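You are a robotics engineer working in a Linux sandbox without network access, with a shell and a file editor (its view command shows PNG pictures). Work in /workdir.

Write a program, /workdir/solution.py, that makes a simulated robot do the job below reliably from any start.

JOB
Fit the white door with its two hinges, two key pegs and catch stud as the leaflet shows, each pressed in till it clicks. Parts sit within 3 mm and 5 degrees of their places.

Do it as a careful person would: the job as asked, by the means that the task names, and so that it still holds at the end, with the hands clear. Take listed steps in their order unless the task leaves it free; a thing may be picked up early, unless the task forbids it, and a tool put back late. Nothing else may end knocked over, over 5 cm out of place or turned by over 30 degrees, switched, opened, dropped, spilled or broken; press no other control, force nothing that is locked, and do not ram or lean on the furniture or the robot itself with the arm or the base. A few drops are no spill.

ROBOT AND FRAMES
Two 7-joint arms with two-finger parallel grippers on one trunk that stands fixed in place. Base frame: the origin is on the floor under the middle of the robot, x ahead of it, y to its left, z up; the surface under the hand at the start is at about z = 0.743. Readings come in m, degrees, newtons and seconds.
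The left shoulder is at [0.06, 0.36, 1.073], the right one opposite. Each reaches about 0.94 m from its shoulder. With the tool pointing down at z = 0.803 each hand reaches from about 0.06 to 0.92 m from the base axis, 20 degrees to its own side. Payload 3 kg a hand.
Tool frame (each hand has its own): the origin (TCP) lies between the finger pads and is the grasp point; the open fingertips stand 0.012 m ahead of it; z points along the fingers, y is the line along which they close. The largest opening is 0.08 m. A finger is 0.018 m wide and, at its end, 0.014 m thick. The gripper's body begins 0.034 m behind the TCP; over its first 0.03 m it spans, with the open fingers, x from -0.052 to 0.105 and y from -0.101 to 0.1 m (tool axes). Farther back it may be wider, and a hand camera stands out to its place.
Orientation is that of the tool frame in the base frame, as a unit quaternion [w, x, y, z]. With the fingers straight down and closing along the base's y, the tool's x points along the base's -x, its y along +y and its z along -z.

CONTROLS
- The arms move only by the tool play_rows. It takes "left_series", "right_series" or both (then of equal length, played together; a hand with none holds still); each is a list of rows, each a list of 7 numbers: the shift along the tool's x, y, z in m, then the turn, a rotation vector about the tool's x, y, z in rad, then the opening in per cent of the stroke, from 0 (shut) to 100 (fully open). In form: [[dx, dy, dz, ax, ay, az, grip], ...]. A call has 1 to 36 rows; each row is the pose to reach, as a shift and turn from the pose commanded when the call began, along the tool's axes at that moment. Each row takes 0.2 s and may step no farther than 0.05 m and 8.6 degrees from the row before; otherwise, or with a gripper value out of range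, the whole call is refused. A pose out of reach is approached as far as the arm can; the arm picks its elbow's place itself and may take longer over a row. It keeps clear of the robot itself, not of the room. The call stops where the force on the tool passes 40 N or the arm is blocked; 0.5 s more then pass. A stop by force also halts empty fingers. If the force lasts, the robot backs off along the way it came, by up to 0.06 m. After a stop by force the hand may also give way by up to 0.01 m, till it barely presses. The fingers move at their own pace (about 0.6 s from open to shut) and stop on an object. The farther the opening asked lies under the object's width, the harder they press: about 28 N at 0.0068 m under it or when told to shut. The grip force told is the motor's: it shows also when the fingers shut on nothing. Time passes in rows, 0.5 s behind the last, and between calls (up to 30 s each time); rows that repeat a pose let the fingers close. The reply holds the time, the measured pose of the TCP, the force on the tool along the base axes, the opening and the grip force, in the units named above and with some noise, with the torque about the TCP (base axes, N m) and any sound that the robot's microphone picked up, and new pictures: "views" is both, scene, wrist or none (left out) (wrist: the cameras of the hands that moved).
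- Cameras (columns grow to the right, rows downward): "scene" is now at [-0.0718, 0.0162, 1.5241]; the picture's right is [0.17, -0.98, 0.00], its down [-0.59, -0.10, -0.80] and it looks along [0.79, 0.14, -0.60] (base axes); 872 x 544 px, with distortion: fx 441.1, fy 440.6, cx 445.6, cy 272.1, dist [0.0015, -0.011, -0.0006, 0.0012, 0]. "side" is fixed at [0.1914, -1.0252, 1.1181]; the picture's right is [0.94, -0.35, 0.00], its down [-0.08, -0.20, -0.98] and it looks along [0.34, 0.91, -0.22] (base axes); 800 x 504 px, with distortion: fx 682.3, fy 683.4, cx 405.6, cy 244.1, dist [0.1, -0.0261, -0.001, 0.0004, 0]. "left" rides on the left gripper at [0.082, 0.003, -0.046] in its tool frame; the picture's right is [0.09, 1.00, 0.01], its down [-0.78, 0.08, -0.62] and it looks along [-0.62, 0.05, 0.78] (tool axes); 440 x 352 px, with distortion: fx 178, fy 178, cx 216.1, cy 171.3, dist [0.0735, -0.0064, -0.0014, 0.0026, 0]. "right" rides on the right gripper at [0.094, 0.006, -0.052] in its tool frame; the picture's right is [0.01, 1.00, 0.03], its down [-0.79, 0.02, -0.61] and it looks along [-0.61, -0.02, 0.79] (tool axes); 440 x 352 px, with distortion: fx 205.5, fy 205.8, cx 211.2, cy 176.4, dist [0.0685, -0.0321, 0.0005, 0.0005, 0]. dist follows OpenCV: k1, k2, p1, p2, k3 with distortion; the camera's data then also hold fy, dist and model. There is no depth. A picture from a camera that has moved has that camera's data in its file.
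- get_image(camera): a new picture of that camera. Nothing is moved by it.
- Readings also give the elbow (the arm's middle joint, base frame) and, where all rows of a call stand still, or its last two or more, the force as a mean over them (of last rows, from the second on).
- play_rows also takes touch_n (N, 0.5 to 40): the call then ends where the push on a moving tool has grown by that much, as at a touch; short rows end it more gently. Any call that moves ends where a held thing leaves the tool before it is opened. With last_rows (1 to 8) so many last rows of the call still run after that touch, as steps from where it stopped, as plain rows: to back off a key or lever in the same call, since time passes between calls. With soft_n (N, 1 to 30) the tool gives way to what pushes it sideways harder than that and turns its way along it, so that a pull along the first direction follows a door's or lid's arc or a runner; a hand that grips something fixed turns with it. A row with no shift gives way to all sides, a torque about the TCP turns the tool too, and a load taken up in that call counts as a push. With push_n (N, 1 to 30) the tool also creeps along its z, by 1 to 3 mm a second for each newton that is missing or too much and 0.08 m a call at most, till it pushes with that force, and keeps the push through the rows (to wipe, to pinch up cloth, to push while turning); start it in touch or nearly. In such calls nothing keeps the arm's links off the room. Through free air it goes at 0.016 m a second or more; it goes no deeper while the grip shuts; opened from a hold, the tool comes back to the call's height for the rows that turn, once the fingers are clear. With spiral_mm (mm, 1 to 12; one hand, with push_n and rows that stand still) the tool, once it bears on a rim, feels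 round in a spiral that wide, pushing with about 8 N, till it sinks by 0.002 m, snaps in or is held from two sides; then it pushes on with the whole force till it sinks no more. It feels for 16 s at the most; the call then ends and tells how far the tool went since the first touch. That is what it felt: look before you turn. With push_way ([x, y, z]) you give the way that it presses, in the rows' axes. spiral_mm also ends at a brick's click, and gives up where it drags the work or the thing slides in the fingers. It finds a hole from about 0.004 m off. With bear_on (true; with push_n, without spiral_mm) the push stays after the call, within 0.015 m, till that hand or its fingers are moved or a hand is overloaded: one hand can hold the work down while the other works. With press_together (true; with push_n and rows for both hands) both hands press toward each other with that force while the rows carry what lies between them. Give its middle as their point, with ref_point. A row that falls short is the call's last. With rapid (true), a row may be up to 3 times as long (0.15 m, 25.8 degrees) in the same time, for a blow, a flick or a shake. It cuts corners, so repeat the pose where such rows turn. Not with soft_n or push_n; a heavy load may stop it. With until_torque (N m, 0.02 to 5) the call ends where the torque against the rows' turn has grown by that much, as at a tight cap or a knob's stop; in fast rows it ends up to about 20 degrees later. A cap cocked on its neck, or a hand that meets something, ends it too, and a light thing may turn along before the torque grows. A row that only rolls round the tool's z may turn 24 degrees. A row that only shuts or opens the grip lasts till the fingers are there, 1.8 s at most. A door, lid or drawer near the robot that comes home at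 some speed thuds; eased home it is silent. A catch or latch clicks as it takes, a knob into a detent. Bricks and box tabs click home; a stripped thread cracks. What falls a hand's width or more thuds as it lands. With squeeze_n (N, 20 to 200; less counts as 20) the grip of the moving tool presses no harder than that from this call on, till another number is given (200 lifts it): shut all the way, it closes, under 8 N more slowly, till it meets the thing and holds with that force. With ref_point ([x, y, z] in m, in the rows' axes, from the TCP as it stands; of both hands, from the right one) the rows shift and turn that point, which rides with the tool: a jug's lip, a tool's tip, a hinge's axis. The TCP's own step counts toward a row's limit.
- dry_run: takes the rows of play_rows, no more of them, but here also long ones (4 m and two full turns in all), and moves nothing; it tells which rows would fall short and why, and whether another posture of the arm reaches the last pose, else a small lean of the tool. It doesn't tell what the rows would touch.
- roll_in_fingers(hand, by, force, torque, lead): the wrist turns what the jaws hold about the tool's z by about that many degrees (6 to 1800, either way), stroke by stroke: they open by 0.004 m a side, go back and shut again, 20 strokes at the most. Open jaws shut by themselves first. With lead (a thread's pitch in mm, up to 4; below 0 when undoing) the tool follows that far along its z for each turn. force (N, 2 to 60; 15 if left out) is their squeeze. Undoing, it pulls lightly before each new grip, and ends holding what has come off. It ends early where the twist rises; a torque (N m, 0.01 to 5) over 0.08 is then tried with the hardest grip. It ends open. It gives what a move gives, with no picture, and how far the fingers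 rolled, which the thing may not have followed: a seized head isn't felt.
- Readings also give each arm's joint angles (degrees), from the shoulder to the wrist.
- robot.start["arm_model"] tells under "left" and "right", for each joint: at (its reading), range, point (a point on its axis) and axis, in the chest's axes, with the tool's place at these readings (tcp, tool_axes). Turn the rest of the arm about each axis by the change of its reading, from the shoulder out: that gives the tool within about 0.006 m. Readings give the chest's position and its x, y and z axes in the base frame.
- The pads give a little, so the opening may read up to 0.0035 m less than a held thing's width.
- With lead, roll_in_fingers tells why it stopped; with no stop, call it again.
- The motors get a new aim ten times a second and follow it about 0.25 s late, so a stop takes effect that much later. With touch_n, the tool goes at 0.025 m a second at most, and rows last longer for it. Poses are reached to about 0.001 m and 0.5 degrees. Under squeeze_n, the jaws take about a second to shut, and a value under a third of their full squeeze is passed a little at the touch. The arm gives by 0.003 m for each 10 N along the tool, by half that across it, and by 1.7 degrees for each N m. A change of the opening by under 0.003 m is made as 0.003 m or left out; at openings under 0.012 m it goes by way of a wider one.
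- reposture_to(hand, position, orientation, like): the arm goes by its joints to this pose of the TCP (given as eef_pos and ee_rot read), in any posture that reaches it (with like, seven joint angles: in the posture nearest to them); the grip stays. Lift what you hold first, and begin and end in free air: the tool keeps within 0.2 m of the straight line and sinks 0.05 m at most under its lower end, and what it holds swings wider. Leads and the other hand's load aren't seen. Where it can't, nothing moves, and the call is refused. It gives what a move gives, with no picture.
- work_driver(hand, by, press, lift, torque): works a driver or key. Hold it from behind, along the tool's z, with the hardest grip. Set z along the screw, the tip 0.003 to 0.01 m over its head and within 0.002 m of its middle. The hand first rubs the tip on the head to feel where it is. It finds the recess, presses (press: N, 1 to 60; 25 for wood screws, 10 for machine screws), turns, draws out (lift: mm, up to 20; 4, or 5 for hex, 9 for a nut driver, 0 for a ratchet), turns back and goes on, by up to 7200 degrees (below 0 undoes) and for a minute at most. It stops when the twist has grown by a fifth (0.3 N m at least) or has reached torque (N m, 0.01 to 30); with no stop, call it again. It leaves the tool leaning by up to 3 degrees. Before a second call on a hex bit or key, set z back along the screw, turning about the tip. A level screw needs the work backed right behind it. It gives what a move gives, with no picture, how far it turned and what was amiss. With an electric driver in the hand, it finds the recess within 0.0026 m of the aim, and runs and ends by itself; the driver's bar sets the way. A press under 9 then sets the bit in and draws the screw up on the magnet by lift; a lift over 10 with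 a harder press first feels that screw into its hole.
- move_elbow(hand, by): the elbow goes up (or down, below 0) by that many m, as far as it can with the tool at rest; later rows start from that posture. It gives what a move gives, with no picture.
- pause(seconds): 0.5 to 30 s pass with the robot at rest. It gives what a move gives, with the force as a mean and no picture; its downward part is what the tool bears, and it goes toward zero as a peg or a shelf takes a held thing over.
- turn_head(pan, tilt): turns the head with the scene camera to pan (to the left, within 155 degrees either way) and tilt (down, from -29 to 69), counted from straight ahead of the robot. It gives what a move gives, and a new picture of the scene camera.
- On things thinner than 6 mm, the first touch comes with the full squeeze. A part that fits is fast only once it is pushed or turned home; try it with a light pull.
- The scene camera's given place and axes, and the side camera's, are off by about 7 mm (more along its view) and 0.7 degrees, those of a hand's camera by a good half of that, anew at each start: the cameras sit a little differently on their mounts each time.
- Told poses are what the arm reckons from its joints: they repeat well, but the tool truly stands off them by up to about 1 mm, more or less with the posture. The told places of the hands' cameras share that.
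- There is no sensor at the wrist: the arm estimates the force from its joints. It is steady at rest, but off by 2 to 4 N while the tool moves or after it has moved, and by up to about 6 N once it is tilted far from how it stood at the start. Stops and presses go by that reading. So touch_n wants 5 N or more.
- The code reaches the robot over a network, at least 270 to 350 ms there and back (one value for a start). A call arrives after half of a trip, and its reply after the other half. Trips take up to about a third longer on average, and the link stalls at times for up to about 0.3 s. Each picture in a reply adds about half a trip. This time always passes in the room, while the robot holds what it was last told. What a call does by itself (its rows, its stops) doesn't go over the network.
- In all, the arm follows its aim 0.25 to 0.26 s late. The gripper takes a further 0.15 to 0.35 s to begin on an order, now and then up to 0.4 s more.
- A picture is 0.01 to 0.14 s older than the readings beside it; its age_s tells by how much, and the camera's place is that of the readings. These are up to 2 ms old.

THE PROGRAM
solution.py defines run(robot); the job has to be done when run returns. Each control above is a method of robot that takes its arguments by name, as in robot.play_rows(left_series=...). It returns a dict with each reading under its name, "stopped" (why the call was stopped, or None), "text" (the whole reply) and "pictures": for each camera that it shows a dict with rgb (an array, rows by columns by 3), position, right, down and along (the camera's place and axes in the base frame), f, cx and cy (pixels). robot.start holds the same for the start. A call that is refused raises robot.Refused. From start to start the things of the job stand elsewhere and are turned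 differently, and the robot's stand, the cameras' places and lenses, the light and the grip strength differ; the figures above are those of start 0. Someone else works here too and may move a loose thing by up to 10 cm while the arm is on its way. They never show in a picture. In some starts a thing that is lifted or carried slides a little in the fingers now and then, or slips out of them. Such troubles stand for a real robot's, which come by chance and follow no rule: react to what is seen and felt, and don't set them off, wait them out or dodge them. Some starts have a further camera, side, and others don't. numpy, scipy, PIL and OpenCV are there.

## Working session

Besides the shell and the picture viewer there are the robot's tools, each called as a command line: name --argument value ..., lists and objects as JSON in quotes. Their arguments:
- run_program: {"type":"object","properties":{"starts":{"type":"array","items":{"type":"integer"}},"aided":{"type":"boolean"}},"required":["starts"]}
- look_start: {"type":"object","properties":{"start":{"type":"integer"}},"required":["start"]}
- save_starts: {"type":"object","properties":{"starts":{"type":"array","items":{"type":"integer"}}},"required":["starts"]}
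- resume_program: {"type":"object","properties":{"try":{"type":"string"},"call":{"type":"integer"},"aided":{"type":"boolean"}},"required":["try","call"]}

Start 0 reads:
clock: 0.0
left_eef_pos: [0.4457, 0.2579, 1.0704]
left_ee_rot: [0.0, 0.0, 1.0, 0.0]
left_ft_force: [0.0, 0.0, 0.0]
left_moment: [0.0, 0.0, 0.0]
left_width: 0.08
left_gripper_force: 0.0
left_joint angles: [6.1, -26.2, 8.2, 145.2, 4.1, 60.9, 11.4]
left_elbow: [-0.0069, 0.355, 1.3929]
right_eef_pos: [0.5674, -0.1042, 1.041]
right_ee_rot: [0.0, 0.0, 1.0, 0.0]
right_ft_force: [0.0, 0.0, 0.0]
right_moment: [0.0, 0.0, 0.0]
right_width: 0.08
right_gripper_force: 0.0
right_joint angles: [21.9, 5.2, 5.0, 116.7, -0.5, 58.2, 27.1]
right_elbow: [0.1599, -0.3119, 1.3801]
chest position: [-0.0001, 0.0001, 1.073]
chest axes: [[1.0, -0.0001, 0.0], [0.0001, 1.0, 0.0], [0.0, 0.0, 1.0]]
head pan, tilt: [9.9, 36.9]
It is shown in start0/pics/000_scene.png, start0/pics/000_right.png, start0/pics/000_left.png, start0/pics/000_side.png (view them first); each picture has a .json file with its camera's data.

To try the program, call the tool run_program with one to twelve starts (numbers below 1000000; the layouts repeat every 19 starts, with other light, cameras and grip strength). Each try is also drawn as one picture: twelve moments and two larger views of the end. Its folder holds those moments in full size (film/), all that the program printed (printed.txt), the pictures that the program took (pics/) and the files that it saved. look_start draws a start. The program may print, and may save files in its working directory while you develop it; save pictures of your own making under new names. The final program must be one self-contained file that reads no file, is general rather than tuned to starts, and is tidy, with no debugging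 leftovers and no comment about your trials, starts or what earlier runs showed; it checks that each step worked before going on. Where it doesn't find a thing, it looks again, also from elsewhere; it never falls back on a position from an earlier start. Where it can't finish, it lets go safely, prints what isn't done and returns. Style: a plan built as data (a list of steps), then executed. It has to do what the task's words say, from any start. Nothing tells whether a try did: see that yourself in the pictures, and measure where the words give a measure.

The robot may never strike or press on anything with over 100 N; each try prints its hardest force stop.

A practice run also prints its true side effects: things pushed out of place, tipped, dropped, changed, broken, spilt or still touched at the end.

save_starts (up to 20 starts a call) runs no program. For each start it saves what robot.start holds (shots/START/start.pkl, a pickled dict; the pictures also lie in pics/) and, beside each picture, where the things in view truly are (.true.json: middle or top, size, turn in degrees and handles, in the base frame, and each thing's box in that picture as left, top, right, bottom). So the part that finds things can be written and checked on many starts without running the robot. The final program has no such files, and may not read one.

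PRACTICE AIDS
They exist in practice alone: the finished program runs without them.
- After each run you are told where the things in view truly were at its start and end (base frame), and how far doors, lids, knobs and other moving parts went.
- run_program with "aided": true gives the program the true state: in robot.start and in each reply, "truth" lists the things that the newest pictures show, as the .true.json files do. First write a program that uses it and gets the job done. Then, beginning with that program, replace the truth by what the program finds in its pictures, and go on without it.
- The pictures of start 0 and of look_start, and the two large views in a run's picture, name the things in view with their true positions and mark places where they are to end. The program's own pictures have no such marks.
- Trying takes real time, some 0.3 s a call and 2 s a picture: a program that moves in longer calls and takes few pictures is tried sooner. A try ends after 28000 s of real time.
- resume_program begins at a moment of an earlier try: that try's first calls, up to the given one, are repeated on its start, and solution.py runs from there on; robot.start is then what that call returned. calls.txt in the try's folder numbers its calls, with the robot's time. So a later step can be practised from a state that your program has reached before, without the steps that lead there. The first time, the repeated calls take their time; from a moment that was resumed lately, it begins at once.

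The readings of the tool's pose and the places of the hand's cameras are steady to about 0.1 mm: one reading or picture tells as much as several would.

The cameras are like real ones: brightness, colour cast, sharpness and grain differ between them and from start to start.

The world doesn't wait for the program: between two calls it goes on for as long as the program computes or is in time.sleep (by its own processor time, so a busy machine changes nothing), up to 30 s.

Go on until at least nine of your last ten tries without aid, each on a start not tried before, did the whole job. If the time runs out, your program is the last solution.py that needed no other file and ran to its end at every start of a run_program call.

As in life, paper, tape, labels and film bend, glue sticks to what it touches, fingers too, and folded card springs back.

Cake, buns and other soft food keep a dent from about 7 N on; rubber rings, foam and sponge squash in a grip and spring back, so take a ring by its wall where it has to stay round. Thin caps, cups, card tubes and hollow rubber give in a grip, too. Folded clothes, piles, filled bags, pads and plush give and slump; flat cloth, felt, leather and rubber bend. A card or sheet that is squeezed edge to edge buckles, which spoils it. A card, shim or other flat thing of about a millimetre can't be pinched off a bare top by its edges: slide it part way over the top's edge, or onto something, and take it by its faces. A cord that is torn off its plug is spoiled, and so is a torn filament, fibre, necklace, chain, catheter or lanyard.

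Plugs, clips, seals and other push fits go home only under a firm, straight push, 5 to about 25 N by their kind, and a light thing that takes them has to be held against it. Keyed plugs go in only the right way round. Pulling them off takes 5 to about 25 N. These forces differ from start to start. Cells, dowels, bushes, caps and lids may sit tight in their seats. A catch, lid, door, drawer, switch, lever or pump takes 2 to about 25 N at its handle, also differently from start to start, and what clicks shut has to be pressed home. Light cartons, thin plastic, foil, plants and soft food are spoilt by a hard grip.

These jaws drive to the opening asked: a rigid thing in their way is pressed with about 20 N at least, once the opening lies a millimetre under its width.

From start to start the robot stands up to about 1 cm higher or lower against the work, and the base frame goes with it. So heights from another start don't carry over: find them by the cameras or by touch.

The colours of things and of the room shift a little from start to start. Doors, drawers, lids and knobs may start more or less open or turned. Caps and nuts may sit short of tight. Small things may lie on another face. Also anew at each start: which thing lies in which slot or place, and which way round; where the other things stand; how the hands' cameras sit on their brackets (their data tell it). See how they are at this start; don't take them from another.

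```bash
cd /workdir; ls -laR . | head -50; cat start0/pics/*.json; nproc; free -g; python3 -c "import cv2, numpy, scipy; print(cv2.__version__, numpy.__version__, scipy.__version__)"
```

```text
.:
total 16
drwxr-xr-x  4 agent agent 4096 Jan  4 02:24 .
drwxr-xr-x 22 root  root  4096 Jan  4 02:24 ..
drwxr-xr-x  2 agent agent 4096 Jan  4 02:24 pics
drwxr-xr-x  3 agent agent 4096 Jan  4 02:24 start0

./pics:
total 8
drwxr-xr-x 2 agent agent 4096 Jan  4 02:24 .
drwxr-xr-x 4 agent agent 4096 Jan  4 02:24 ..

./start0:
total 12
drwxr-xr-x 3 agent agent 4096 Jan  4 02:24 .
drwxr-xr-x 4 agent agent 4096 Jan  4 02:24 ..
drwxr-xr-x 2 agent agent 4096 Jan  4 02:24 pics

./start0/pics:
total 1680
drwxr-xr-x 2 agent agent   4096 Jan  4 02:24 .
drwxr-xr-x 3 agent agent   4096 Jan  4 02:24 ..
-rw-r--r-- 1 agent agent    277 Jan  1  1970 000_left.json
-rw-r--r-- 1 agent agent 222803 Jan  1  1970 000_left.png
-rw-r--r-- 1 agent agent    277 Jan  1  1970 000_right.json
-rw-r--r-- 1 agent agent 192005 Jan  1  1970 000_right.png
-rw-r--r-- 1 agent agent    275 Jan  1  1970 000_scene.json
-rw-r--r-- 1 agent agent 689703 Jan  1  1970 000_scene.png
-rw-r--r-- 1 agent agent    273 Jan  1  1970 000_side.json
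-rw-r--r-- 1 agent agent 582345 Jan  1  1970 000_side.png
{"position": [0.3634, 0.2621, 1.1163], "right": [-0.094, 0.9955, -0.0078], "down": [0.7805, 0.0786, 0.6201], "along": [0.6181, 0.0523, -0.7845], "f": 178.0, "cx": 216.1, "cy": 171.3, "fy": 178.0, "dist": [0.0735, -0.0064, -0.0014, 0.0026, 0], "model": "radial", "age_s": 0.044}{"position": [0.4739, -0.0991, 1.093], "right": [-0.0064, 0.9995, -0.0302], "down": [0.7944, 0.0234, 0.607], "along": [0.6073, -0.0202, -0.7942], "f": 205.5, "cx": 211.2, "cy": 176.4, "fy": 205.8, "dist": [0.0685, -0.0321, 0.0005, 0.0005, 0], "model": "radial", "age_s": 0.031}{"position": [-0.0718, 0.0162, 1.5241], "right": [0.1725, -0.985, 0.0], "down": [-0.5908, -0.1035, -0.8002], "along": [0.7882, 0.138, -0.5998], "f": 441.1, "cx": 445.6, "cy": 272.1, "fy": 440.6, "dist": [0.0015, -0.011, -0.0006, 0.0012, 0], "model": "radial", "age_s": 0.045}{"position": [0.1914, -1.0252, 1.1181], "right": [0.9369, -0.3495, 0.0], "down": [-0.0761, -0.2039, -0.976], "along": [0.3411, 0.9145, -0.2176], "f": 682.3, "cx": 405.6, "cy": 244.1, "fy": 683.4, "dist": [0.1, -0.0261, -0.001, 0.0004, 0], "model": "radial", "age_s": 0.083}2
               total        used        free      shared  buff/cache   available
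Mem:               3           0           3           0           0           3
Swap:              0           0           0
4.12.0 2.3.5 1.16.1
```

View /workdir/start0/pics/000_scene.png

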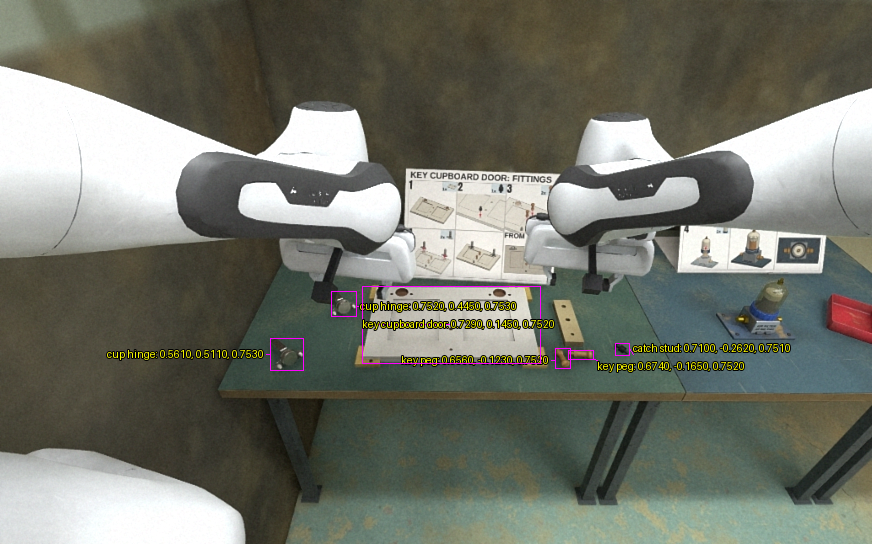

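View /workdir/start0/pics/000_right.png

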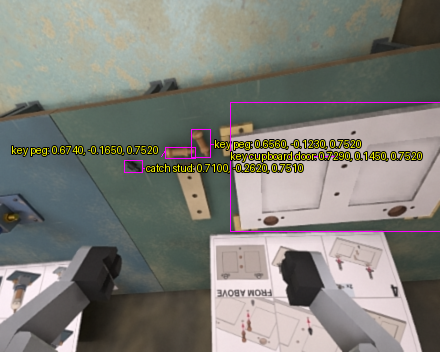

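View /workdir/start0/pics/000_left.png

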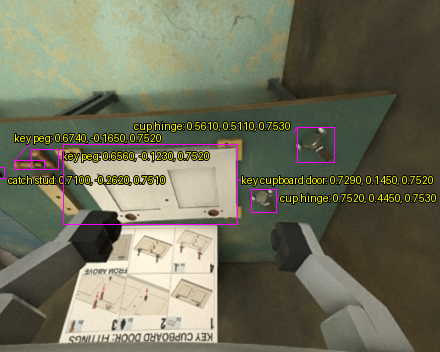

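View /workdir/start0/pics/000_side.png

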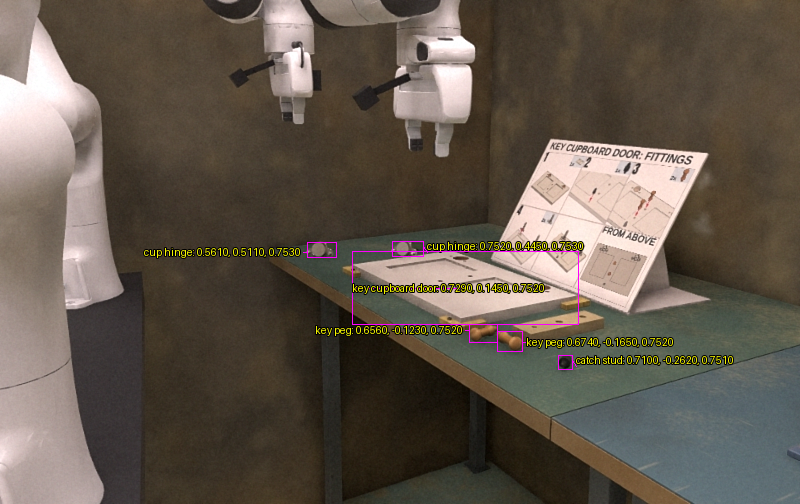

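save_starts --starts '[0,1,2,3,4,5,6,7,8,9,10,11,12,13,14,15,16,17,18]'

```text
shots/0: start.pkl, pics/000_scene.true.json, pics/000_right.true.json, pics/000_left.true.json, pics/000_side.true.json
shots/1: start.pkl, pics/000_scene.true.json, pics/000_right.true.json, pics/000_left.true.json, pics/000_side.true.json
shots/2: start.pkl, pics/000_scene.true.json, pics/000_right.true.json, pics/000_left.true.json, pics/000_side.true.json
shots/3: start.pkl, pics/000_scene.true.json, pics/000_right.true.json, pics/000_left.true.json, pics/000_side.true.json
shots/4: start.pkl, pics/000_scene.true.json, pics/000_right.true.json, pics/000_left.true.json, pics/000_side.true.json
shots/5: start.pkl, pics/000_scene.true.json, pics/000_right.true.json, pics/000_left.true.json, pics/000_side.true.json
shots/6: start.pkl, pics/000_scene.true.json, pics/000_right.true.json, pics/000_left.true.json, pics/000_side.true.json
shots/7: start.pkl, pics/000_scene.true.json, pics/000_right.true.json, pics/000_left.true.json, pics/000_side.true.json
shots/8: start.pkl, pics/000_scene.true.json, pics/000_right.true.json, pics/000_left.true.json, pics/000_side.true.json
shots/9: start.pkl, pics/000_scene.true.json, pics/000_right.true.json, pics/000_left.true.json, pics/000_side.true.json
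shots/10: start.pkl, pics/000_scene.true.json, pics/000_right.true.json, pics/000_left.true.json, pics/000_side.true.json
shots/11: start.pkl, pics/000_scene.true.json, pics/000_right.true.json, pics/000_left.true.json, pics/000_side.true.json
shots/12: start.pkl, pics/000_scene.true.json, pics/000_right.true.json, pics/000_left.true.json, pics/000_side.true.json
shots/13: start.pkl, pics/000_scene.true.json, pics/000_right.true.json, pics/000_left.true.json, pics/000_side.true.json
shots/14: start.pkl, pics/000_scene.true.json, pics/000_right.true.json, pics/000_left.true.json, pics/000_side.true.json
shots/15: start.pkl, pics/000_scene.true.json, pics/000_right.true.json, pics/000_left.true.json, pics/000_side.true.json
shots/16: start.pkl, pics/000_scene.true.json, pics/000_right.true.json, pics/000_left.true.json, pics/000_side.true.json
shots/17: start.pkl, pics/000_scene.true.json, pics/000_right.true.json, pics/000_left.true.json, pics/000_side.true.json
shots/18: start.pkl, pics/000_scene.true.json, pics/000_right.true.json, pics/000_left.true.json, pics/000_side.true.json
```

look_start --start 1

```text
clock: 0.0
left_eef_pos: [0.5421, 0.1091, 0.9845]
left_ee_rot: [0.0, 0.0, 1.0, 0.0]
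left_ft_force: [0.0, 0.0, 0.0]
left_moment: [0.0, 0.0, 0.0]
left_width: 0.0801
left_gripper_force: 0.2
left_joint angles: [21.0, 5.3, 6.6, 125.6, -0.8, 49.1, 28.1]
left_elbow: [0.1601, 0.312, 1.3799]
right_eef_pos: [0.4383, -0.2831, 1.0432]
right_ee_rot: [0.0, 0.0, 1.0, 0.0]
right_ft_force: [0.0, 0.0, 0.0]
right_moment: [0.0, 0.0, 0.0]
right_width: 0.0801
right_gripper_force: 0.2
right_joint angles: [5.0, -26.8, 6.3, 150.0, 3.4, 56.7, 8.7]
right_elbow: [-0.0101, -0.3569, 1.3922]
chest position: [-0.0, -0.0001, 1.073]
chest axes: [[1.0, 0.0002, 0.0], [-0.0002, 1.0, 0.0], [0.0, 0.0, 1.0]]
head pan, tilt: [-5.4, 45.8]
pictures: runs/002_start1/pics/000_scene.png, runs/002_start1/pics/000_right.png, runs/002_start1/pics/000_left.png, runs/002_start1/pics/000_side.png
```

```bash
cd /workdir; cat shots/0/pics/000_scene.true.json; echo; ls shots/0/pics; python3 -c "
import pickle
d=pickle.load(open('shots/0/start.pkl','rb'))
for k,v in d.items():
    if k=='pictures':
        for c,p in v.items(): print(c,{a:(b if a!='rgb' else b.shape) for a,b in p.items()})
    else: print(k,repr(v))
"
```

```text
{"time_s": 0.0, "things": [{"name": "catch stud", "centre": [0.71, -0.262, 0.751], "size": [0.016, 0.016, 0.037], "yaw": 93.0, "tilt": 90, "foot_top_z": [0.743, 0.759], "box": [615, 343, 629, 355]}, {"name": "key peg", "centre": [0.674, -0.165, 0.752], "size": [0.021, 0.021, 0.053], "yaw": 175.0, "tilt": 87, "foot_top_z": [0.738, 0.766], "box": [568, 350, 593, 359]}, {"name": "key peg", "centre": [0.656, -0.123, 0.752], "size": [0.021, 0.021, 0.053], "yaw": 103.0, "tilt": 87, "foot_top_z": [0.738, 0.766], "box": [555, 348, 570, 368]}, {"name": "cup hinge", "centre": [0.561, 0.511, 0.753], "size": [0.068, 0.034, 0.087], "yaw": 144.0, "tilt": 103, "foot_top_z": [0.726, 0.779], "box":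 [270, 338, 303, 370]}, {"name": "cup hinge", "centre": [0.752, 0.445, 0.753], "size": [0.068, 0.034, 0.087], "yaw": 130.0, "tilt": 103, "foot_top_z": [0.726, 0.779], "box": [331, 291, 356, 316]}, {"name": "key cupboard door", "centre": [0.729, 0.145, 0.752], "size": [0.4, 0.25, 0.018], "yaw": -80.0, "tilt": 0, "foot_top_z": [0.743, 0.761], "box": [362, 286, 540, 363]}]}
000_left.json
000_left.png
000_left.true.json
000_right.json
000_right.png
000_right.true.json
000_scene.json
000_scene.png
000_scene.true.json
000_side.json
000_side.png
000_side.true.json
stopped None
text 'clock: 0.0\nleft_eef_pos: [0.4457, 0.2579, 1.0704]\nleft_ee_rot: [0.0, 0.0, 1.0, 0.0]\nleft_ft_force: [0.0, 0.0, 0.0]\nleft_moment: [0.0, 0.0, 0.0]\nleft_width: 0.08\nleft_gripper_force: 0.0\nleft_joint angles: [6.1, -26.2, 8.2, 145.2, 4.1, 60.9, 11.4]\nleft_elbow: [-0.0069, 0.355, 1.3929]\nright_eef_pos: [0.5674, -0.1042, 1.041]\nright_ee_rot: [0.0, 0.0, 1.0, 0.0]\nright_ft_force: [0.0, 0.0, 0.0]\nright_moment: [0.0, 0.0, 0.0]\nright_width: 0.08\nright_gripper_force: 0.0\nright_joint angles: [21.9, 5.2, 5.0, 116.7, -0.5, 58.2, 27.1]\nright_elbow: [0.1599, -0.3119, 1.3801]\nchest position: [-0.0001, 0.0001, 1.073]\nchest axes: [[1.0, -0.0001, 0.0], [0.0001, 1.0, 0.0], [0.0, 0.0, 1.0]]\nhead pan, tilt: [9.9, 36.9]'
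clock 0.0
left_eef_pos [0.4457, 0.2579, 1.0704]
left_ee_rot [0.0, 0.0, 1.0, 0.0]
left_ft_force [0.0, 0.0, 0.0]
left_moment [0.0, 0.0, 0.0]
left_width 0.08
left_gripper_force 0.0
left_joint angles [6.1, -26.2, 8.2, 145.2, 4.1, 60.9, 11.4]
left_elbow [-0.0069, 0.355, 1.3929]
right_eef_pos [0.5674, -0.1042, 1.041]
right_ee_rot [0.0, 0.0, 1.0, 0.0]
right_ft_force [0.0, 0.0, 0.0]
right_moment [0.0, 0.0, 0.0]
right_width 0.08
right_gripper_force 0.0
right_joint angles [21.9, 5.2, 5.0, 116.7, -0.5, 58.2, 27.1]
right_elbow [0.1599, -0.3119, 1.3801]
chest position [-0.0001, 0.0001, 1.073]
chest axes [[1.0, -0.0001, 0.0], [0.0001, 1.0, 0.0], [0.0, 0.0, 1.0]]
head pan, tilt [9.9, 36.9]
scene {'position': array([-0.0718,  0.0162,  1.5241]), 'right': array([ 0.1725, -0.985 ,  0.    ]), 'down': array([-0.5908, -0.1035, -0.8002]), 'along': array([ 0.7882,  0.138 , -0.5998]), 'f': 441.1, 'cx': 445.6, 'cy': 272.1, 'fy': 440.6, 'dist': array([ 0.0015, -0.011 , -0.0006,  0.0012,  0.    ]), 'model': 'radial', 'age_s': 0.045, 'rgb': (544, 872, 3)}
right {'position': array([ 0.4739, -0.0991,  1.093 ]), 'right': array([-0.0064,  0.9995, -0.0302]), 'down': array([0.7944, 0.0234, 0.607 ]), 'along': array([ 0.6073, -0.0202, -0.7942]), 'f': 205.5, 'cx': 211.2, 'cy': 176.4, 'fy': 205.8, 'dist': array([ 0.0685, -0.0321,  0.0005,  0.0005,  0.    ]), 'model': 'radial', 'age_s': 0.031, 'rgb': (352, 440, 3)}
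left {'position': array([0.3634, 0.2621, 1.1163]), 'right': array([-0.094 ,  0.9955, -0.0078]), 'down': array([0.7805, 0.0786, 0.6201]), 'along': array([ 0.6181,  0.0523, -0.7845]), 'f': 178.0, 'cx': 216.1, 'cy': 171.3, 'fy': 178.0, 'dist': array([ 0.0735, -0.0064, -0.0014,  0.0026,  0.    ]), 'model': 'radial', 'age_s': 0.044, 'rgb': (352, 440, 3)}
side {'position': array([ 0.1914, -1.0252,  1.1181]), 'right': array([ 0.9369, -0.3495,  0.    ]), 'down': array([-0.0761, -0.2039, -0.976 ]), 'along': array([ 0.3411,  0.9145, -0.2176]), 'f': 682.3, 'cx': 405.6, 'cy': 244.1, 'fy': 683.4, 'dist': array([ 0.1   , -0.0261, -0.001 ,  0.0004,  0.    ]), 'model': 'radial', 'age_s': 0.083, 'rgb': (504, 800, 3)}
arm_model {'left': {'at': [6.07, -26.22, 8.17, 145.19, 4.13, 60.87, 11.39], 'range': [[-164.0, 164.0], [-99.0, 99.0], [-164.0, 164.0], [6.0, 174.0], [-164.0, 164.0], [-33.0, 179.0], [-209.0, 119.0]], 'point': [[0.06, 0.36, 0.0], [0.06, 0.36, 0.0], [-0.0788, 0.3748, 0.2835], [-0.0072, 0.3554, 0.3196], [0.3597, 0.2753, 0.2044], [0.3597, 0.2753, 0.2044], [0.4459, 0.2579, 0.0974]], 'axis': [[0.0, 0.0, -1.0], [0.1058, 0.9944, 0.0], [0.4393, -0.0468, -0.8971], [0.2316, 0.9708, 0.0628], [-0.8562, 0.1727, 0.487], [0.1977, 0.9803, -0.0001], [0.0002, 0.0001, 1.0]], 'slides': [False, False, False, False, False, False, False], 'tcp': [0.4459, 0.2579, -0.0026], 'tool_axes': [[-1.0, 0.0003, 0.0002], [0.0003, 1.0, -0.0001], [-0.0002, -0.0001, -1.0]]}, 'right': {'at': [21.86, 5.16, 5.0, 116.67, -0.5, 58.19, 27.13], 'range': [[-164.0, 164.0], [-99.0, 99.0], [-164.0, 164.0], [6.0, 174.0], [-164.0, 164.0], [-33.0, 179.0], [-209.0, 119.0]], 'point': [[0.06, -0.36, 0.0], [0.06, -0.36, 0.0], [0.0864, -0.3494, 0.3147], [0.1597, -0.3123, 0.3073], [0.4892, -0.1444, 0.175], [0.4892, -0.1444, 0.175],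 [0.5675, -0.1042, 0.068]], 'axis': [[0.0, 0.0, 1.0], [-0.3724, 0.9281, 0.0], [0.0835, 0.0335, 0.9959], [-0.4515, 0.8923, 0.0078], [0.7564, 0.3874, -0.5271], [-0.4556, 0.8902, 0.0004], [-0.0001, 0.0004, -1.0]], 'slides': [False, False, False, False, False, False, False], 'tcp': [0.5675, -0.1042, -0.032], 'tool_axes': [[-1.0, 0.0004, 0.0001], [0.0004, 1.0, 0.0004], [-0.0001, 0.0004, -1.0]]}}
```

View /workdir/runs/002_start1/pics/000_scene.png

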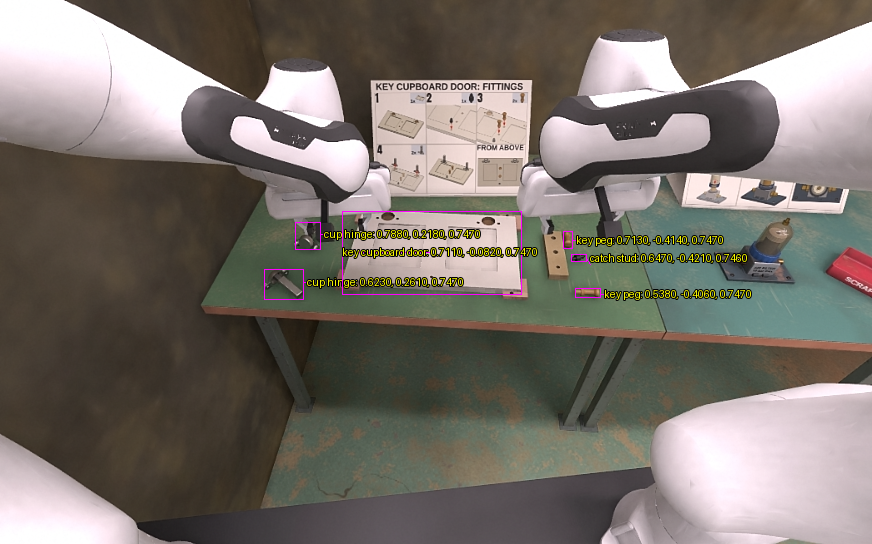

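View /workdir/runs/002_start1/pics/000_side.png

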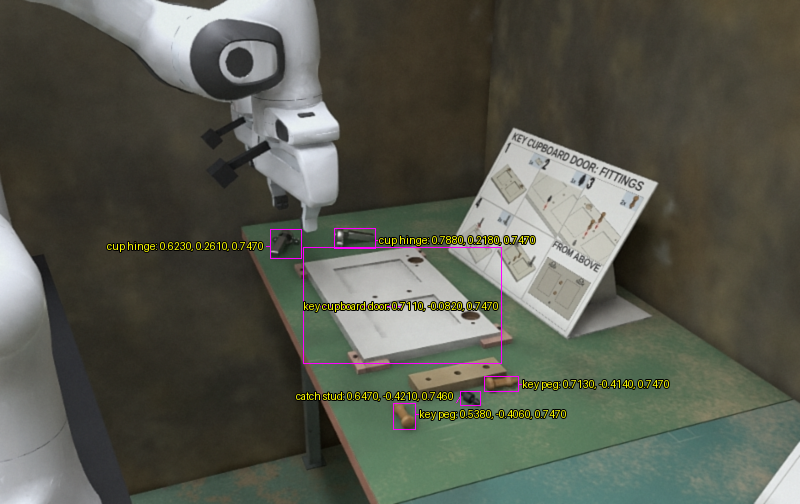

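```bash
cd /workdir; cat > tools_list.py <<'E'
import json,pickle,sys,glob,numpy as np
for s in range(19):
    d=pickle.load(open(f'shots/{s}/start.pkl','rb'))
    T={}
    for f in glob.glob(f'shots/{s}/pics/*.true.json'):
        for t in json.load(open(f))['things']:
            T[(t['name'],tuple(t['centre']))]=t
    door=[t for t in T.values() if 'door' in t['name']][0]
    print(s,list(d['pictures']),d['left_eef_pos'],d['right_eef_pos'],d['head pan, tilt'], [ (c,p['f'],p['rgb'].shape[:2]) for c,p in d['pictures'].items()])
    a=np.radians(door['yaw']);R=np.array([[np.cos(a),np.sin(a)],[-np.sin(a),np.cos(a)]])
    for k in sorted(T):
        t=T[k]
        print('    ',t['name'],t['centre'],t['size'],t['yaw'],t['tilt'],t['foot_top_z'],np.round(R@(np.array(t['centre'][:2])-door['centre'][:2]),3),{a:b for a,b in t.items() if a not in('name','centre','size','yaw','tilt','foot_top_z','box')})
E
python3 tools_list.py
python3 - <<'E'
import cv2,numpy as np
for k in range(0,19,6):
    ims=[cv2.imread(f'/workdir/shots/{s}/pics/000_scene.png') for s in range(k,min(19,k+6))]
    ims=[cv2.resize(i,(872,544)) for i in ims]
    while len(ims)<6: ims.append(ims[0]*0)
    cv2.imwrite(f'/workdir/pics/m{k}.png',np.vstack([np.hstack(ims[i:i+2]) for i in (0,2,4)]))
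E
```

```text
0 ['scene', 'right', 'left', 'side'] [0.4457, 0.2579, 1.0704] [0.5674, -0.1042, 1.041] [9.9, 36.9] [('scene', 441.1, (544, 872)), ('right', 205.5, (352, 440)), ('left', 178.0, (352, 440)), ('side', 682.3, (504, 800))]
     catch stud [0.71, -0.262, 0.751] [0.016, 0.016, 0.037] 93.0 90 [0.743, 0.759] [ 0.398 -0.089] {}
     cup hinge [0.561, 0.511, 0.753] [0.068, 0.034, 0.087] 144.0 103 [0.726, 0.779] [-0.39  -0.102] {}
     cup hinge [0.752, 0.445, 0.753] [0.068, 0.034, 0.087] 130.0 103 [0.726, 0.779] [-0.291  0.075] {}
     key cupboard door [0.729, 0.145, 0.752] [0.4, 0.25, 0.018] -80.0 0 [0.743, 0.761] [0. 0.] {}
     key peg [0.656, -0.123, 0.752] [0.021, 0.021, 0.053] 103.0 87 [0.738, 0.766] [ 0.251 -0.118] {}
     key peg [0.674, -0.165, 0.752] [0.021, 0.021, 0.053] 175.0 87 [0.738, 0.766] [ 0.296 -0.108] {}
1 ['scene', 'right', 'left', 'side'] [0.5421, 0.1091, 0.9845] [0.4383, -0.2831, 1.0432] [-5.4, 45.8] [('scene', 449.3, (544, 872)), ('right', 209.6, (352, 440)), ('left', 194.8, (352, 440)), ('side', 703.0, (504, 800))]
     catch stud [0.647, -0.421, 0.746] [0.016, 0.016, 0.037] -137.0 90 [0.738, 0.754] [ 0.345 -0.004] {}
     cup hinge [0.623, 0.261, 0.747] [0.068, 0.034, 0.087] -42.0 103 [0.721, 0.774] [-0.323 -0.146] {}
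     cup hinge [0.788, 0.218, 0.747] [0.068, 0.034, 0.087] 70.0 103 [0.721, 0.774] [-0.309  0.024] {}
     key cupboard door [0.711, -0.082, 0.747] [0.4, 0.25, 0.018] -100.0 0 [0.738, 0.756] [0. 0.] {}
     key peg [0.538, -0.406, 0.747] [0.021, 0.021, 0.053] 161.0 87 [0.733, 0.761] [ 0.349 -0.114] {}
     key peg [0.713, -0.414, 0.747] [0.021, 0.021, 0.053] -94.0 87 [0.733, 0.761] [0.327 0.06 ] {}
2 ['scene', 'right', 'left', 'side'] [0.5237, 0.2644, 1.078] [0.5942, -0.1327, 1.0144] [6.5, 44.8] [('scene', 327.3, (544, 872)), ('right', 189.1, (352, 440)), ('left', 194.6, (352, 440)), ('side', 689.1, (504, 800))]
     catch stud [0.808, -0.251, 0.751] [0.016, 0.016, 0.037] -157.0 90 [0.743, 0.759] [0.407 0.037] {}
     cup hinge [0.622, 0.443, 0.753] [0.068, 0.034, 0.087] -136.0 103 [0.726, 0.779] [-0.309 -0.026] {}
     cup hinge [0.82, 0.472, 0.753] [0.068, 0.034, 0.087] 0.0 103 [0.726, 0.779] [-0.303  0.174] {}
     key cupboard door [0.701, 0.143, 0.752] [0.4, 0.25, 0.018] -80.0 0 [0.743, 0.761] [0. 0.] {}
     key peg [0.797, -0.085, 0.752] [0.021, 0.021, 0.053] -89.0 87 [0.738, 0.766] [0.241 0.055] {}
     key peg [0.845, -0.075, 0.752] [0.021, 0.021, 0.053] -134.0 87 [0.738, 0.766] [0.24  0.104] {}
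3 ['scene', 'right', 'left', 'side'] [0.5662, 0.2473, 1.0293] [0.6242, -0.2219, 1.0207] [3.7, 45.1] [('scene', 378.8, (544, 872)), ('right', 182.6, (352, 440)), ('left', 211.4, (352, 440)), ('side', 682.3, (504, 800))]
     catch stud [0.807, -0.268, 0.744] [0.016, 0.016, 0.037] -89.0 90 [0.736, 0.752] [0.29  0.126] {}
     cup hinge [0.765, 0.354, 0.746] [0.068, 0.034, 0.087] -36.0 103 [0.72, 0.772] [-0.32  -0.003] {}
     cup hinge [0.883, 0.273, 0.746] [0.068, 0.034, 0.087] -116.0 103 [0.72, 0.772] [-0.256  0.126] {}
     key cupboard door [0.723, 0.037, 0.745] [0.4, 0.25, 0.018] -98.0 0 [0.736, 0.754] [0. 0.] {}
     key peg [0.577, -0.266, 0.746] [0.021, 0.021, 0.053] 131.0 87 [0.732, 0.76] [ 0.32  -0.102] {}
     key peg [0.669, -0.297, 0.746] [0.021, 0.021, 0.053] -107.0 87 [0.732, 0.76] [ 0.338 -0.007] {}
4 ['scene', 'right', 'left', 'side'] [0.4647, 0.3035, 1.0124] [0.685, -0.1105, 1.0309] [13.6, 43.8] [('scene', 428.1, (544, 872)), ('right', 196.9, (352, 440)), ('left', 177.8, (352, 440)), ('side', 682.3, (504, 800))]
     catch stud [0.719, -0.065, 0.747] [0.016, 0.016, 0.037] -128.0 90 [0.737, 0.757] [ 0.242 -0.037] {}
     cup hinge [0.557, 0.507, 0.749] [0.068, 0.034, 0.087] -44.0 103 [0.723, 0.776] [-0.349 -0.097] {}
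     cup hinge [0.695, 0.487, 0.749] [0.068, 0.034, 0.087] 48.0 103 [0.723, 0.776] [-0.305  0.036] {}
     key cupboard door [0.713, 0.18, 0.748] [0.4, 0.25, 0.018] -80.0 0 [0.739, 0.757] [0. 0.] {}
     key peg [0.627, -0.152, 0.749] [0.021, 0.021, 0.053] 158.0 87 [0.735, 0.763] [ 0.312 -0.142] {}
     key peg [0.891, 0.079, 0.749] [0.021, 0.021, 0.053] 62.0 87 [0.735, 0.763] [0.13  0.158] {}
5 ['scene', 'right', 'left', 'side'] [0.5526, 0.2082, 1.0165] [0.5229, -0.2507, 1.0013] [5.5, 42.9] [('scene', 347.1, (544, 872)), ('right', 169.0, (352, 440)), ('left', 196.1, (352, 440)), ('side', 675.6, (504, 800))]
     catch stud [0.56, -0.204, 0.757] [0.016, 0.016, 0.037] -112.0 90 [0.749, 0.765] [ 0.285 -0.167] {}
     cup hinge [0.718, 0.368, 0.758] [0.068, 0.034, 0.087] 155.0 103 [0.732, 0.785] [-0.29  -0.019] {}
     cup hinge [0.928, 0.353, 0.758] [0.068, 0.034, 0.087] 50.0 103 [0.732, 0.785] [-0.278  0.191] {}
     key cupboard door [0.732, 0.078, 0.758] [0.4, 0.25, 0.018] -91.0 0 [0.749, 0.767] [0. 0.] {}
     key peg [0.76, -0.278, 0.758] [0.021, 0.021, 0.053] -21.0 87 [0.744, 0.772] [0.355 0.034] {}
     key peg [0.785, -0.149, 0.758] [0.021, 0.021, 0.053] -75.0 87 [0.744, 0.772] [0.226 0.057] {}
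6 ['scene', 'right', 'left', 'side'] [0.501, 0.217, 1.0622] [0.5589, -0.3016, 1.0142] [1.6, 41.6] [('scene', 360.7, (544, 872)), ('right', 167.7, (352, 440)), ('left', 193.5, (352, 440)), ('side', 675.6, (504, 800))]
     catch stud [0.669, -0.197, 0.757] [0.016, 0.016, 0.037] 70.0 90 [0.749, 0.766] [ 0.245 -0.036] {}
     clogged element [0.609, -0.706, 0.828] [0.03, 0.029, 0.042] -100.0 0 [0.807, 0.849] [ 0.757 -0.007] {}
     cup hinge [0.692, 0.303, 0.759] [0.068, 0.034, 0.087] -100.0 103 [0.733, 0.786] [-0.251 -0.1  ] {}
     cup hinge [0.921, 0.334, 0.759] [0.068, 0.034, 0.087] -54.0 103 [0.733, 0.786] [-0.322  0.12 ] {}
     key cupboard door [0.747, 0.038, 0.758] [0.4, 0.25, 0.018] -100.0 0 [0.749, 0.767] [0. 0.] {}
     key peg [0.651, -0.311, 0.759] [0.021, 0.021, 0.053] -55.0 87 [0.745, 0.773] [ 0.36  -0.034] {}
     key peg [0.806, -0.252, 0.759] [0.021, 0.021, 0.053] 11.0 87 [0.745, 0.773] [0.275 0.108] {}
7 ['scene', 'right', 'left', 'side'] [0.5345, 0.1959, 1.0695] [0.5235, -0.2642, 1.0065] [7.0, 45.6] [('scene', 417.6, (544, 872)), ('right', 176.9, (352, 440)), ('left', 187.0, (352, 440)), ('side', 675.6, (504, 800))]
     catch stud [0.6, -0.287, 0.743] [0.016, 0.016, 0.037] -13.0 90 [0.735, 0.752] [ 0.29  -0.142] {}
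     cup hinge [0.68, 0.358, 0.745] [0.068, 0.034, 0.087] 150.0 103 [0.719, 0.772] [-0.358 -0.096] {}
     cup hinge [0.809, 0.291, 0.745] [0.068, 0.034, 0.087] -54.0 103 [0.719, 0.772] [-0.298  0.036] {}
     key cupboard door [0.757, -0.005, 0.744] [0.4, 0.25, 0.018] -93.0 0 [0.735, 0.753] [0. 0.] {}
     key peg [0.684, -0.238, 0.745] [0.021, 0.021, 0.053] 176.0 87 [0.731, 0.759] [ 0.237 -0.061] {}
     key peg [0.893, -0.251, 0.745] [0.021, 0.021, 0.053] -78.0 87 [0.731, 0.759] [0.239 0.149] {}
8 ['scene', 'right', 'left', 'side'] [0.6357, 0.1995, 1.0593] [0.5816, -0.311, 1.0843] [2.6, 43.9] [('scene', 416.4, (544, 872)), ('right', 184.3, (352, 440)), ('left', 164.9, (352, 440)), ('side', 668.9, (504, 800))]
     catch stud [0.608, -0.313, 0.755] [0.016, 0.016, 0.037] 137.0 90 [0.747, 0.763] [ 0.327 -0.111] {}
     cup hinge [0.69, 0.321, 0.756] [0.068, 0.034, 0.087] -54.0 103 [0.73, 0.783] [-0.312 -0.096] {}
     cup hinge [0.821, 0.291, 0.756] [0.068, 0.034, 0.087] 123.0 103 [0.73, 0.783] [-0.296  0.037] {}
     key cupboard door [0.753, 0.001, 0.756] [0.4, 0.25, 0.018] -96.0 0 [0.747, 0.765] [0. 0.] {}
     key peg [0.699, -0.344, 0.756] [0.021, 0.021, 0.053] -9.0 87 [0.742, 0.77] [ 0.349 -0.018] {}
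     key peg [0.753, -0.25, 0.756] [0.021, 0.021, 0.053] -126.0 87 [0.742, 0.77] [0.25  0.026] {}
9 ['scene', 'right', 'left', 'side'] [0.6146, 0.1225, 1.0824] [0.496, -0.4067, 1.027] [-8.8, 42.7] [('scene', 442.1, (544, 872)), ('right', 190.4, (352, 440)), ('left', 207.4, (352, 440)), ('side', 682.3, (504, 800))]
     catch stud [0.684, -0.385, 0.753] [0.016, 0.016, 0.037] -103.0 90 [0.745, 0.761] [0.248 0.021] {}
     cup hinge [0.779, 0.127, 0.754] [0.068, 0.034, 0.087] 43.0 103 [0.728, 0.781] [-0.271 -0.02 ] {}
     cup hinge [0.895, 0.087, 0.754] [0.068, 0.034, 0.087] -16.0 103 [0.728, 0.781] [-0.262  0.103] {}
     key cupboard door [0.728, -0.14, 0.754] [0.4, 0.25, 0.018] -105.0 0 [0.745, 0.763] [0. 0.] {}
     key peg [0.753, -0.486, 0.754] [0.021, 0.021, 0.053] -126.0 87 [0.738, 0.77] [0.328 0.114] {}
     key peg [0.755, -0.442, 0.754] [0.021, 0.021, 0.053] -16.0 87 [0.74, 0.768] [0.285 0.104] {}
10 ['scene', 'right', 'left', 'side'] [0.578, 0.3183, 1.0526] [0.5035, -0.1042, 1.0432] [15.1, 44.2] [('scene', 440.4, (544, 872)), ('right', 171.0, (352, 440)), ('left', 202.5, (352, 440)), ('side', 635.6, (504, 800))]
     catch stud [0.608, -0.098, 0.75] [0.016, 0.016, 0.037] 149.0 90 [0.742, 0.758] [ 0.257 -0.143] {}
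     cup hinge [0.615, 0.495, 0.752] [0.068, 0.034, 0.087] -51.0 103 [0.725, 0.778] [-0.333 -0.074] {}
     cup hinge [0.836, 0.476, 0.752] [0.068, 0.034, 0.087] 176.0 103 [0.725, 0.778] [-0.291  0.144] {}
     key cupboard door [0.723, 0.172, 0.751] [0.4, 0.25, 0.018] -84.0 0 [0.742, 0.76] [0. 0.] {}
     key peg [0.661, -0.146, 0.751] [0.021, 0.021, 0.053] -169.0 87 [0.737, 0.765] [ 0.31  -0.095] {}
     key peg [0.897, -0.057, 0.751] [0.021, 0.021, 0.053] -111.0 87 [0.735, 0.767] [0.246 0.149] {}
11 ['scene', 'right', 'left', 'side'] [0.5781, 0.2519, 0.9881] [0.5221, -0.3075, 1.0323] [-1.8, 45.0] [('scene', 383.2, (544, 872)), ('right', 204.4, (352, 440)), ('left', 154.2, (352, 440)), ('side', 696.0, (504, 800))]
     catch stud [0.677, -0.32, 0.745] [0.016, 0.016, 0.037] -85.0 90 [0.737, 0.753] [ 0.349 -0.022] {}
     cup hinge [0.695, 0.351, 0.747] [0.068, 0.034, 0.087] -22.0 103 [0.721, 0.773] [-0.319 -0.086] {}
     cup hinge [0.926, 0.359, 0.747] [0.068, 0.034, 0.087] 151.0 103 [0.721, 0.773] [-0.355  0.143] {}
     key cupboard door [0.741, 0.024, 0.746] [0.4, 0.25, 0.018] -97.0 0 [0.737, 0.755] [0. 0.] {}
     key peg [0.616, -0.287, 0.747] [0.021, 0.021, 0.053] -170.0 87 [0.733, 0.761] [ 0.324 -0.086] {}
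     key peg [0.743, -0.311, 0.747] [0.021, 0.021, 0.053] -116.0 87 [0.733, 0.761] [0.332 0.043] {}
12 ['scene', 'right', 'left', 'side'] [0.4855, 0.3272, 1.0421] [0.4065, -0.0592, 1.0643] [13.4, 45.8] [('scene', 372.4, (544, 872)), ('right', 191.2, (352, 440)), ('left', 201.8, (352, 440)), ('side', 673.3, (504, 800))]
     catch stud [0.644, -0.175, 0.757] [0.016, 0.016, 0.037] 109.0 90 [0.747, 0.767] [ 0.314 -0.094] {}
     cup hinge [0.543, 0.41, 0.759] [0.068, 0.034, 0.087] 142.0 103 [0.733, 0.786] [-0.279 -0.123] {}
     cup hinge [0.649, 0.531, 0.759] [0.068, 0.034, 0.087] 23.0 103 [0.733, 0.786] [-0.386 -0.003] {}
     key cupboard door [0.699, 0.148, 0.758] [0.4, 0.25, 0.018] -83.0 0 [0.749, 0.767] [0. 0.] {}
     key peg [0.69, -0.196, 0.759] [0.021, 0.021, 0.053] -125.0 87 [0.745, 0.773] [ 0.34  -0.051] {}
     key peg [0.806, -0.071, 0.759] [0.021, 0.021, 0.053] -148.0 87 [0.745, 0.773] [0.23 0.08] {}
13 ['scene', 'right', 'left', 'side'] [0.5341, 0.1696, 1.0822] [0.5575, -0.254, 1.0464] [2.4, 42.0] [('scene', 423.6, (544, 872)), ('right', 199.0, (352, 440)), ('left', 191.8, (352, 440)), ('side', 675.6, (504, 800))]
     catch stud [0.799, -0.273, 0.75] [0.016, 0.016, 0.037] 120.0 90 [0.742, 0.758] [0.268 0.088] {}
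     cup hinge [0.692, 0.289, 0.752] [0.068, 0.034, 0.087] -43.0 103 [0.725, 0.778] [-0.279 -0.078] {}
     cup hinge [0.824, 0.363, 0.752] [0.068, 0.034, 0.087] -152.0 103 [0.725, 0.778] [-0.367  0.046] {}
     key cupboard door [0.74, 0.003, 0.751] [0.4, 0.25, 0.018] -96.0 0 [0.742, 0.76] [0. 0.] {}
     key peg [0.755, -0.356, 0.751] [0.021, 0.021, 0.053] 155.0 87 [0.737, 0.765] [0.355 0.052] {}
     key peg [0.851, -0.304, 0.751] [0.021, 0.021, 0.053] -33.0 87 [0.737, 0.765] [0.294 0.142] {}
14 ['scene', 'right', 'left', 'side'] [0.5571, 0.2569, 1.0454] [0.4797, -0.2256, 1.0527] [5.4, 41.6] [('scene', 480.7, (544, 872)), ('right', 174.7, (352, 440)), ('left', 167.3, (352, 440)), ('side', 675.6, (504, 800))]
     catch stud [0.856, -0.348, 0.742] [0.016, 0.016, 0.037] -160.0 90 [0.734, 0.75] [0.408 0.055] {}
     cup hinge [0.735, 0.403, 0.743] [0.068, 0.034, 0.087] -89.0 103 [0.717, 0.77] [-0.347 -0.04 ] {}
     cup hinge [0.803, 0.437, 0.743] [0.068, 0.034, 0.087] -153.0 103 [0.717, 0.77] [-0.378  0.029] {}
     key cupboard door [0.787, 0.058, 0.743] [0.4, 0.25, 0.018] -88.0 0 [0.734, 0.752] [0. 0.] {}
     key peg [0.836, -0.187, 0.743] [0.021, 0.021, 0.053] -125.0 87 [0.729, 0.757] [0.247 0.04 ] {}
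     key peg [0.912, -0.188, 0.743] [0.021, 0.021, 0.053] -65.0 87 [0.729, 0.757] [0.25  0.116] {}
15 ['scene', 'right', 'left', 'side'] [0.5885, 0.2129, 1.0215] [0.3233, -0.6869, 0.9802] [-6.8, 42.8] [('scene', 447.3, (544, 872)), ('right', 171.5, (352, 440)), ('left', 190.3, (352, 440)), ('side', 689.1, (504, 800))]
     catch stud [0.785, -0.449, 0.749] [0.016, 0.016, 0.037] 30.0 90 [0.741, 0.757] [0.336 0.156] {}
     clogged element [0.532, -0.818, 0.82] [0.03, 0.029, 0.042] -104.0 0 [0.799, 0.841] [ 0.755 -0.   ] {}
     cup hinge [0.699, 0.21, 0.751] [0.068, 0.034, 0.087] 152.0 103 [0.724, 0.777] [-0.282 -0.087] {}
     cup hinge [0.877, 0.252, 0.751] [0.068, 0.034, 0.087] 160.0 103 [0.724, 0.777] [-0.366  0.076] {}
     key cupboard door [0.715, -0.085, 0.75] [0.4, 0.25, 0.018] -104.0 0 [0.741, 0.759] [0. 0.] {}
     key peg [0.62, -0.321, 0.751] [0.021, 0.021, 0.053] -88.0 87 [0.737, 0.765] [ 0.252 -0.035] {}
     key peg [0.841, -0.249, 0.751] [0.021, 0.021, 0.053] -105.0 87 [0.737, 0.765] [0.129 0.162] {}
16 ['scene', 'right', 'left', 'side'] [0.5019, 0.3706, 0.9888] [0.5344, -0.0823, 1.0106] [9.8, 43.5] [('scene', 440.5, (544, 872)), ('right', 175.2, (352, 440)), ('left', 199.7, (352, 440)), ('side', 710.0, (504, 800))]
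     catch stud [0.901, -0.141, 0.745] [0.016, 0.016, 0.037] -16.0 90 [0.737, 0.753] [0.351 0.118] {}
     cup hinge [0.668, 0.484, 0.746] [0.068, 0.034, 0.087] 34.0 103 [0.72, 0.773] [-0.298 -0.037] {}
     cup hinge [0.82, 0.539, 0.746] [0.068, 0.034, 0.087] 159.0 103 [0.72, 0.773] [-0.334  0.121] {}
     key cupboard door [0.741, 0.193, 0.746] [0.4, 0.25, 0.018] -83.0 0 [0.737, 0.755] [0. 0.] {}
     key peg [0.622, -0.083, 0.746] [0.021, 0.021, 0.053] -152.0 87 [0.732, 0.76] [ 0.259 -0.152] {}
     key peg [0.729, -0.05, 0.746] [0.021, 0.021, 0.053] -120.0 87 [0.732, 0.76] [ 0.24  -0.042] {}
17 ['scene', 'right', 'left', 'side'] [0.5728, 0.3999, 1.0358] [0.4075, -0.0514, 1.0746] [16.3, 45.1] [('scene', 349.7, (544, 872)), ('right', 192.4, (352, 440)), ('left', 177.5, (352, 440)), ('side', 662.2, (504, 800))]
     catch stud [0.713, -0.009, 0.741] [0.016, 0.016, 0.037] -124.0 90 [0.733, 0.749] [ 0.229 -0.011] {}
     cup hinge [0.591, 0.485, 0.742] [0.068, 0.034, 0.087] 101.0 103 [0.716, 0.769] [-0.277 -0.063] {}
     cup hinge [0.715, 0.568, 0.742] [0.068, 0.034, 0.087] -37.0 103 [0.716, 0.769] [-0.342  0.071] {}
     key cupboard door [0.692, 0.219, 0.742] [0.4, 0.25, 0.018] -82.0 0 [0.733, 0.751] [0. 0.] {}
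     key peg [0.594, -0.067, 0.742] [0.021, 0.021, 0.053] 147.0 87 [0.728, 0.756] [ 0.27  -0.137] {}
     key peg [0.74, -0.124, 0.742] [0.021, 0.021, 0.053] -44.0 87 [0.728, 0.756] [ 0.346 -0.   ] {}
18 ['scene', 'right', 'left', 'side'] [0.5614, 0.3094, 0.9886] [0.4151, -0.5844, 0.9976] [13.8, 45.8] [('scene', 471.1, (544, 872)), ('right', 195.9, (352, 440)), ('left', 198.9, (352, 440)), ('side', 675.6, (504, 800))]
     catch stud [0.825, -0.141, 0.744] [0.016, 0.016, 0.037] -145.0 90 [0.736, 0.752] [0.365 0.075] {}
     clogged element [0.802, -0.539, 0.815] [0.03, 0.029, 0.042] -82.0 0 [0.794, 0.836] [ 0.756 -0.003] {}
     cup hinge [0.6, 0.48, 0.745] [0.068, 0.034, 0.087] 119.0 103 [0.719, 0.772] [-0.281 -0.061] {}
     cup hinge [0.715, 0.493, 0.745] [0.068, 0.034, 0.087] -177.0 103 [0.719, 0.772] [-0.278  0.054] {}
     fittings leaflet [0.961, 0.36, 0.868] [0.42, 0.193, 0.265] -70.0 0 [0.736, 1.001] [-0.112  0.279] {}
     key cupboard door [0.7, 0.21, 0.745] [0.4, 0.25, 0.018] -82.0 0 [0.736, 0.754] [0. 0.] {}
     key peg [0.612, -0.143, 0.745] [0.021, 0.021, 0.053] -117.0 87 [0.731, 0.759] [ 0.337 -0.136] {}
     key peg [0.867, -0.084, 0.745] [0.021, 0.021, 0.053] -102.0 87 [0.731, 0.759] [0.314 0.124] {}
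```

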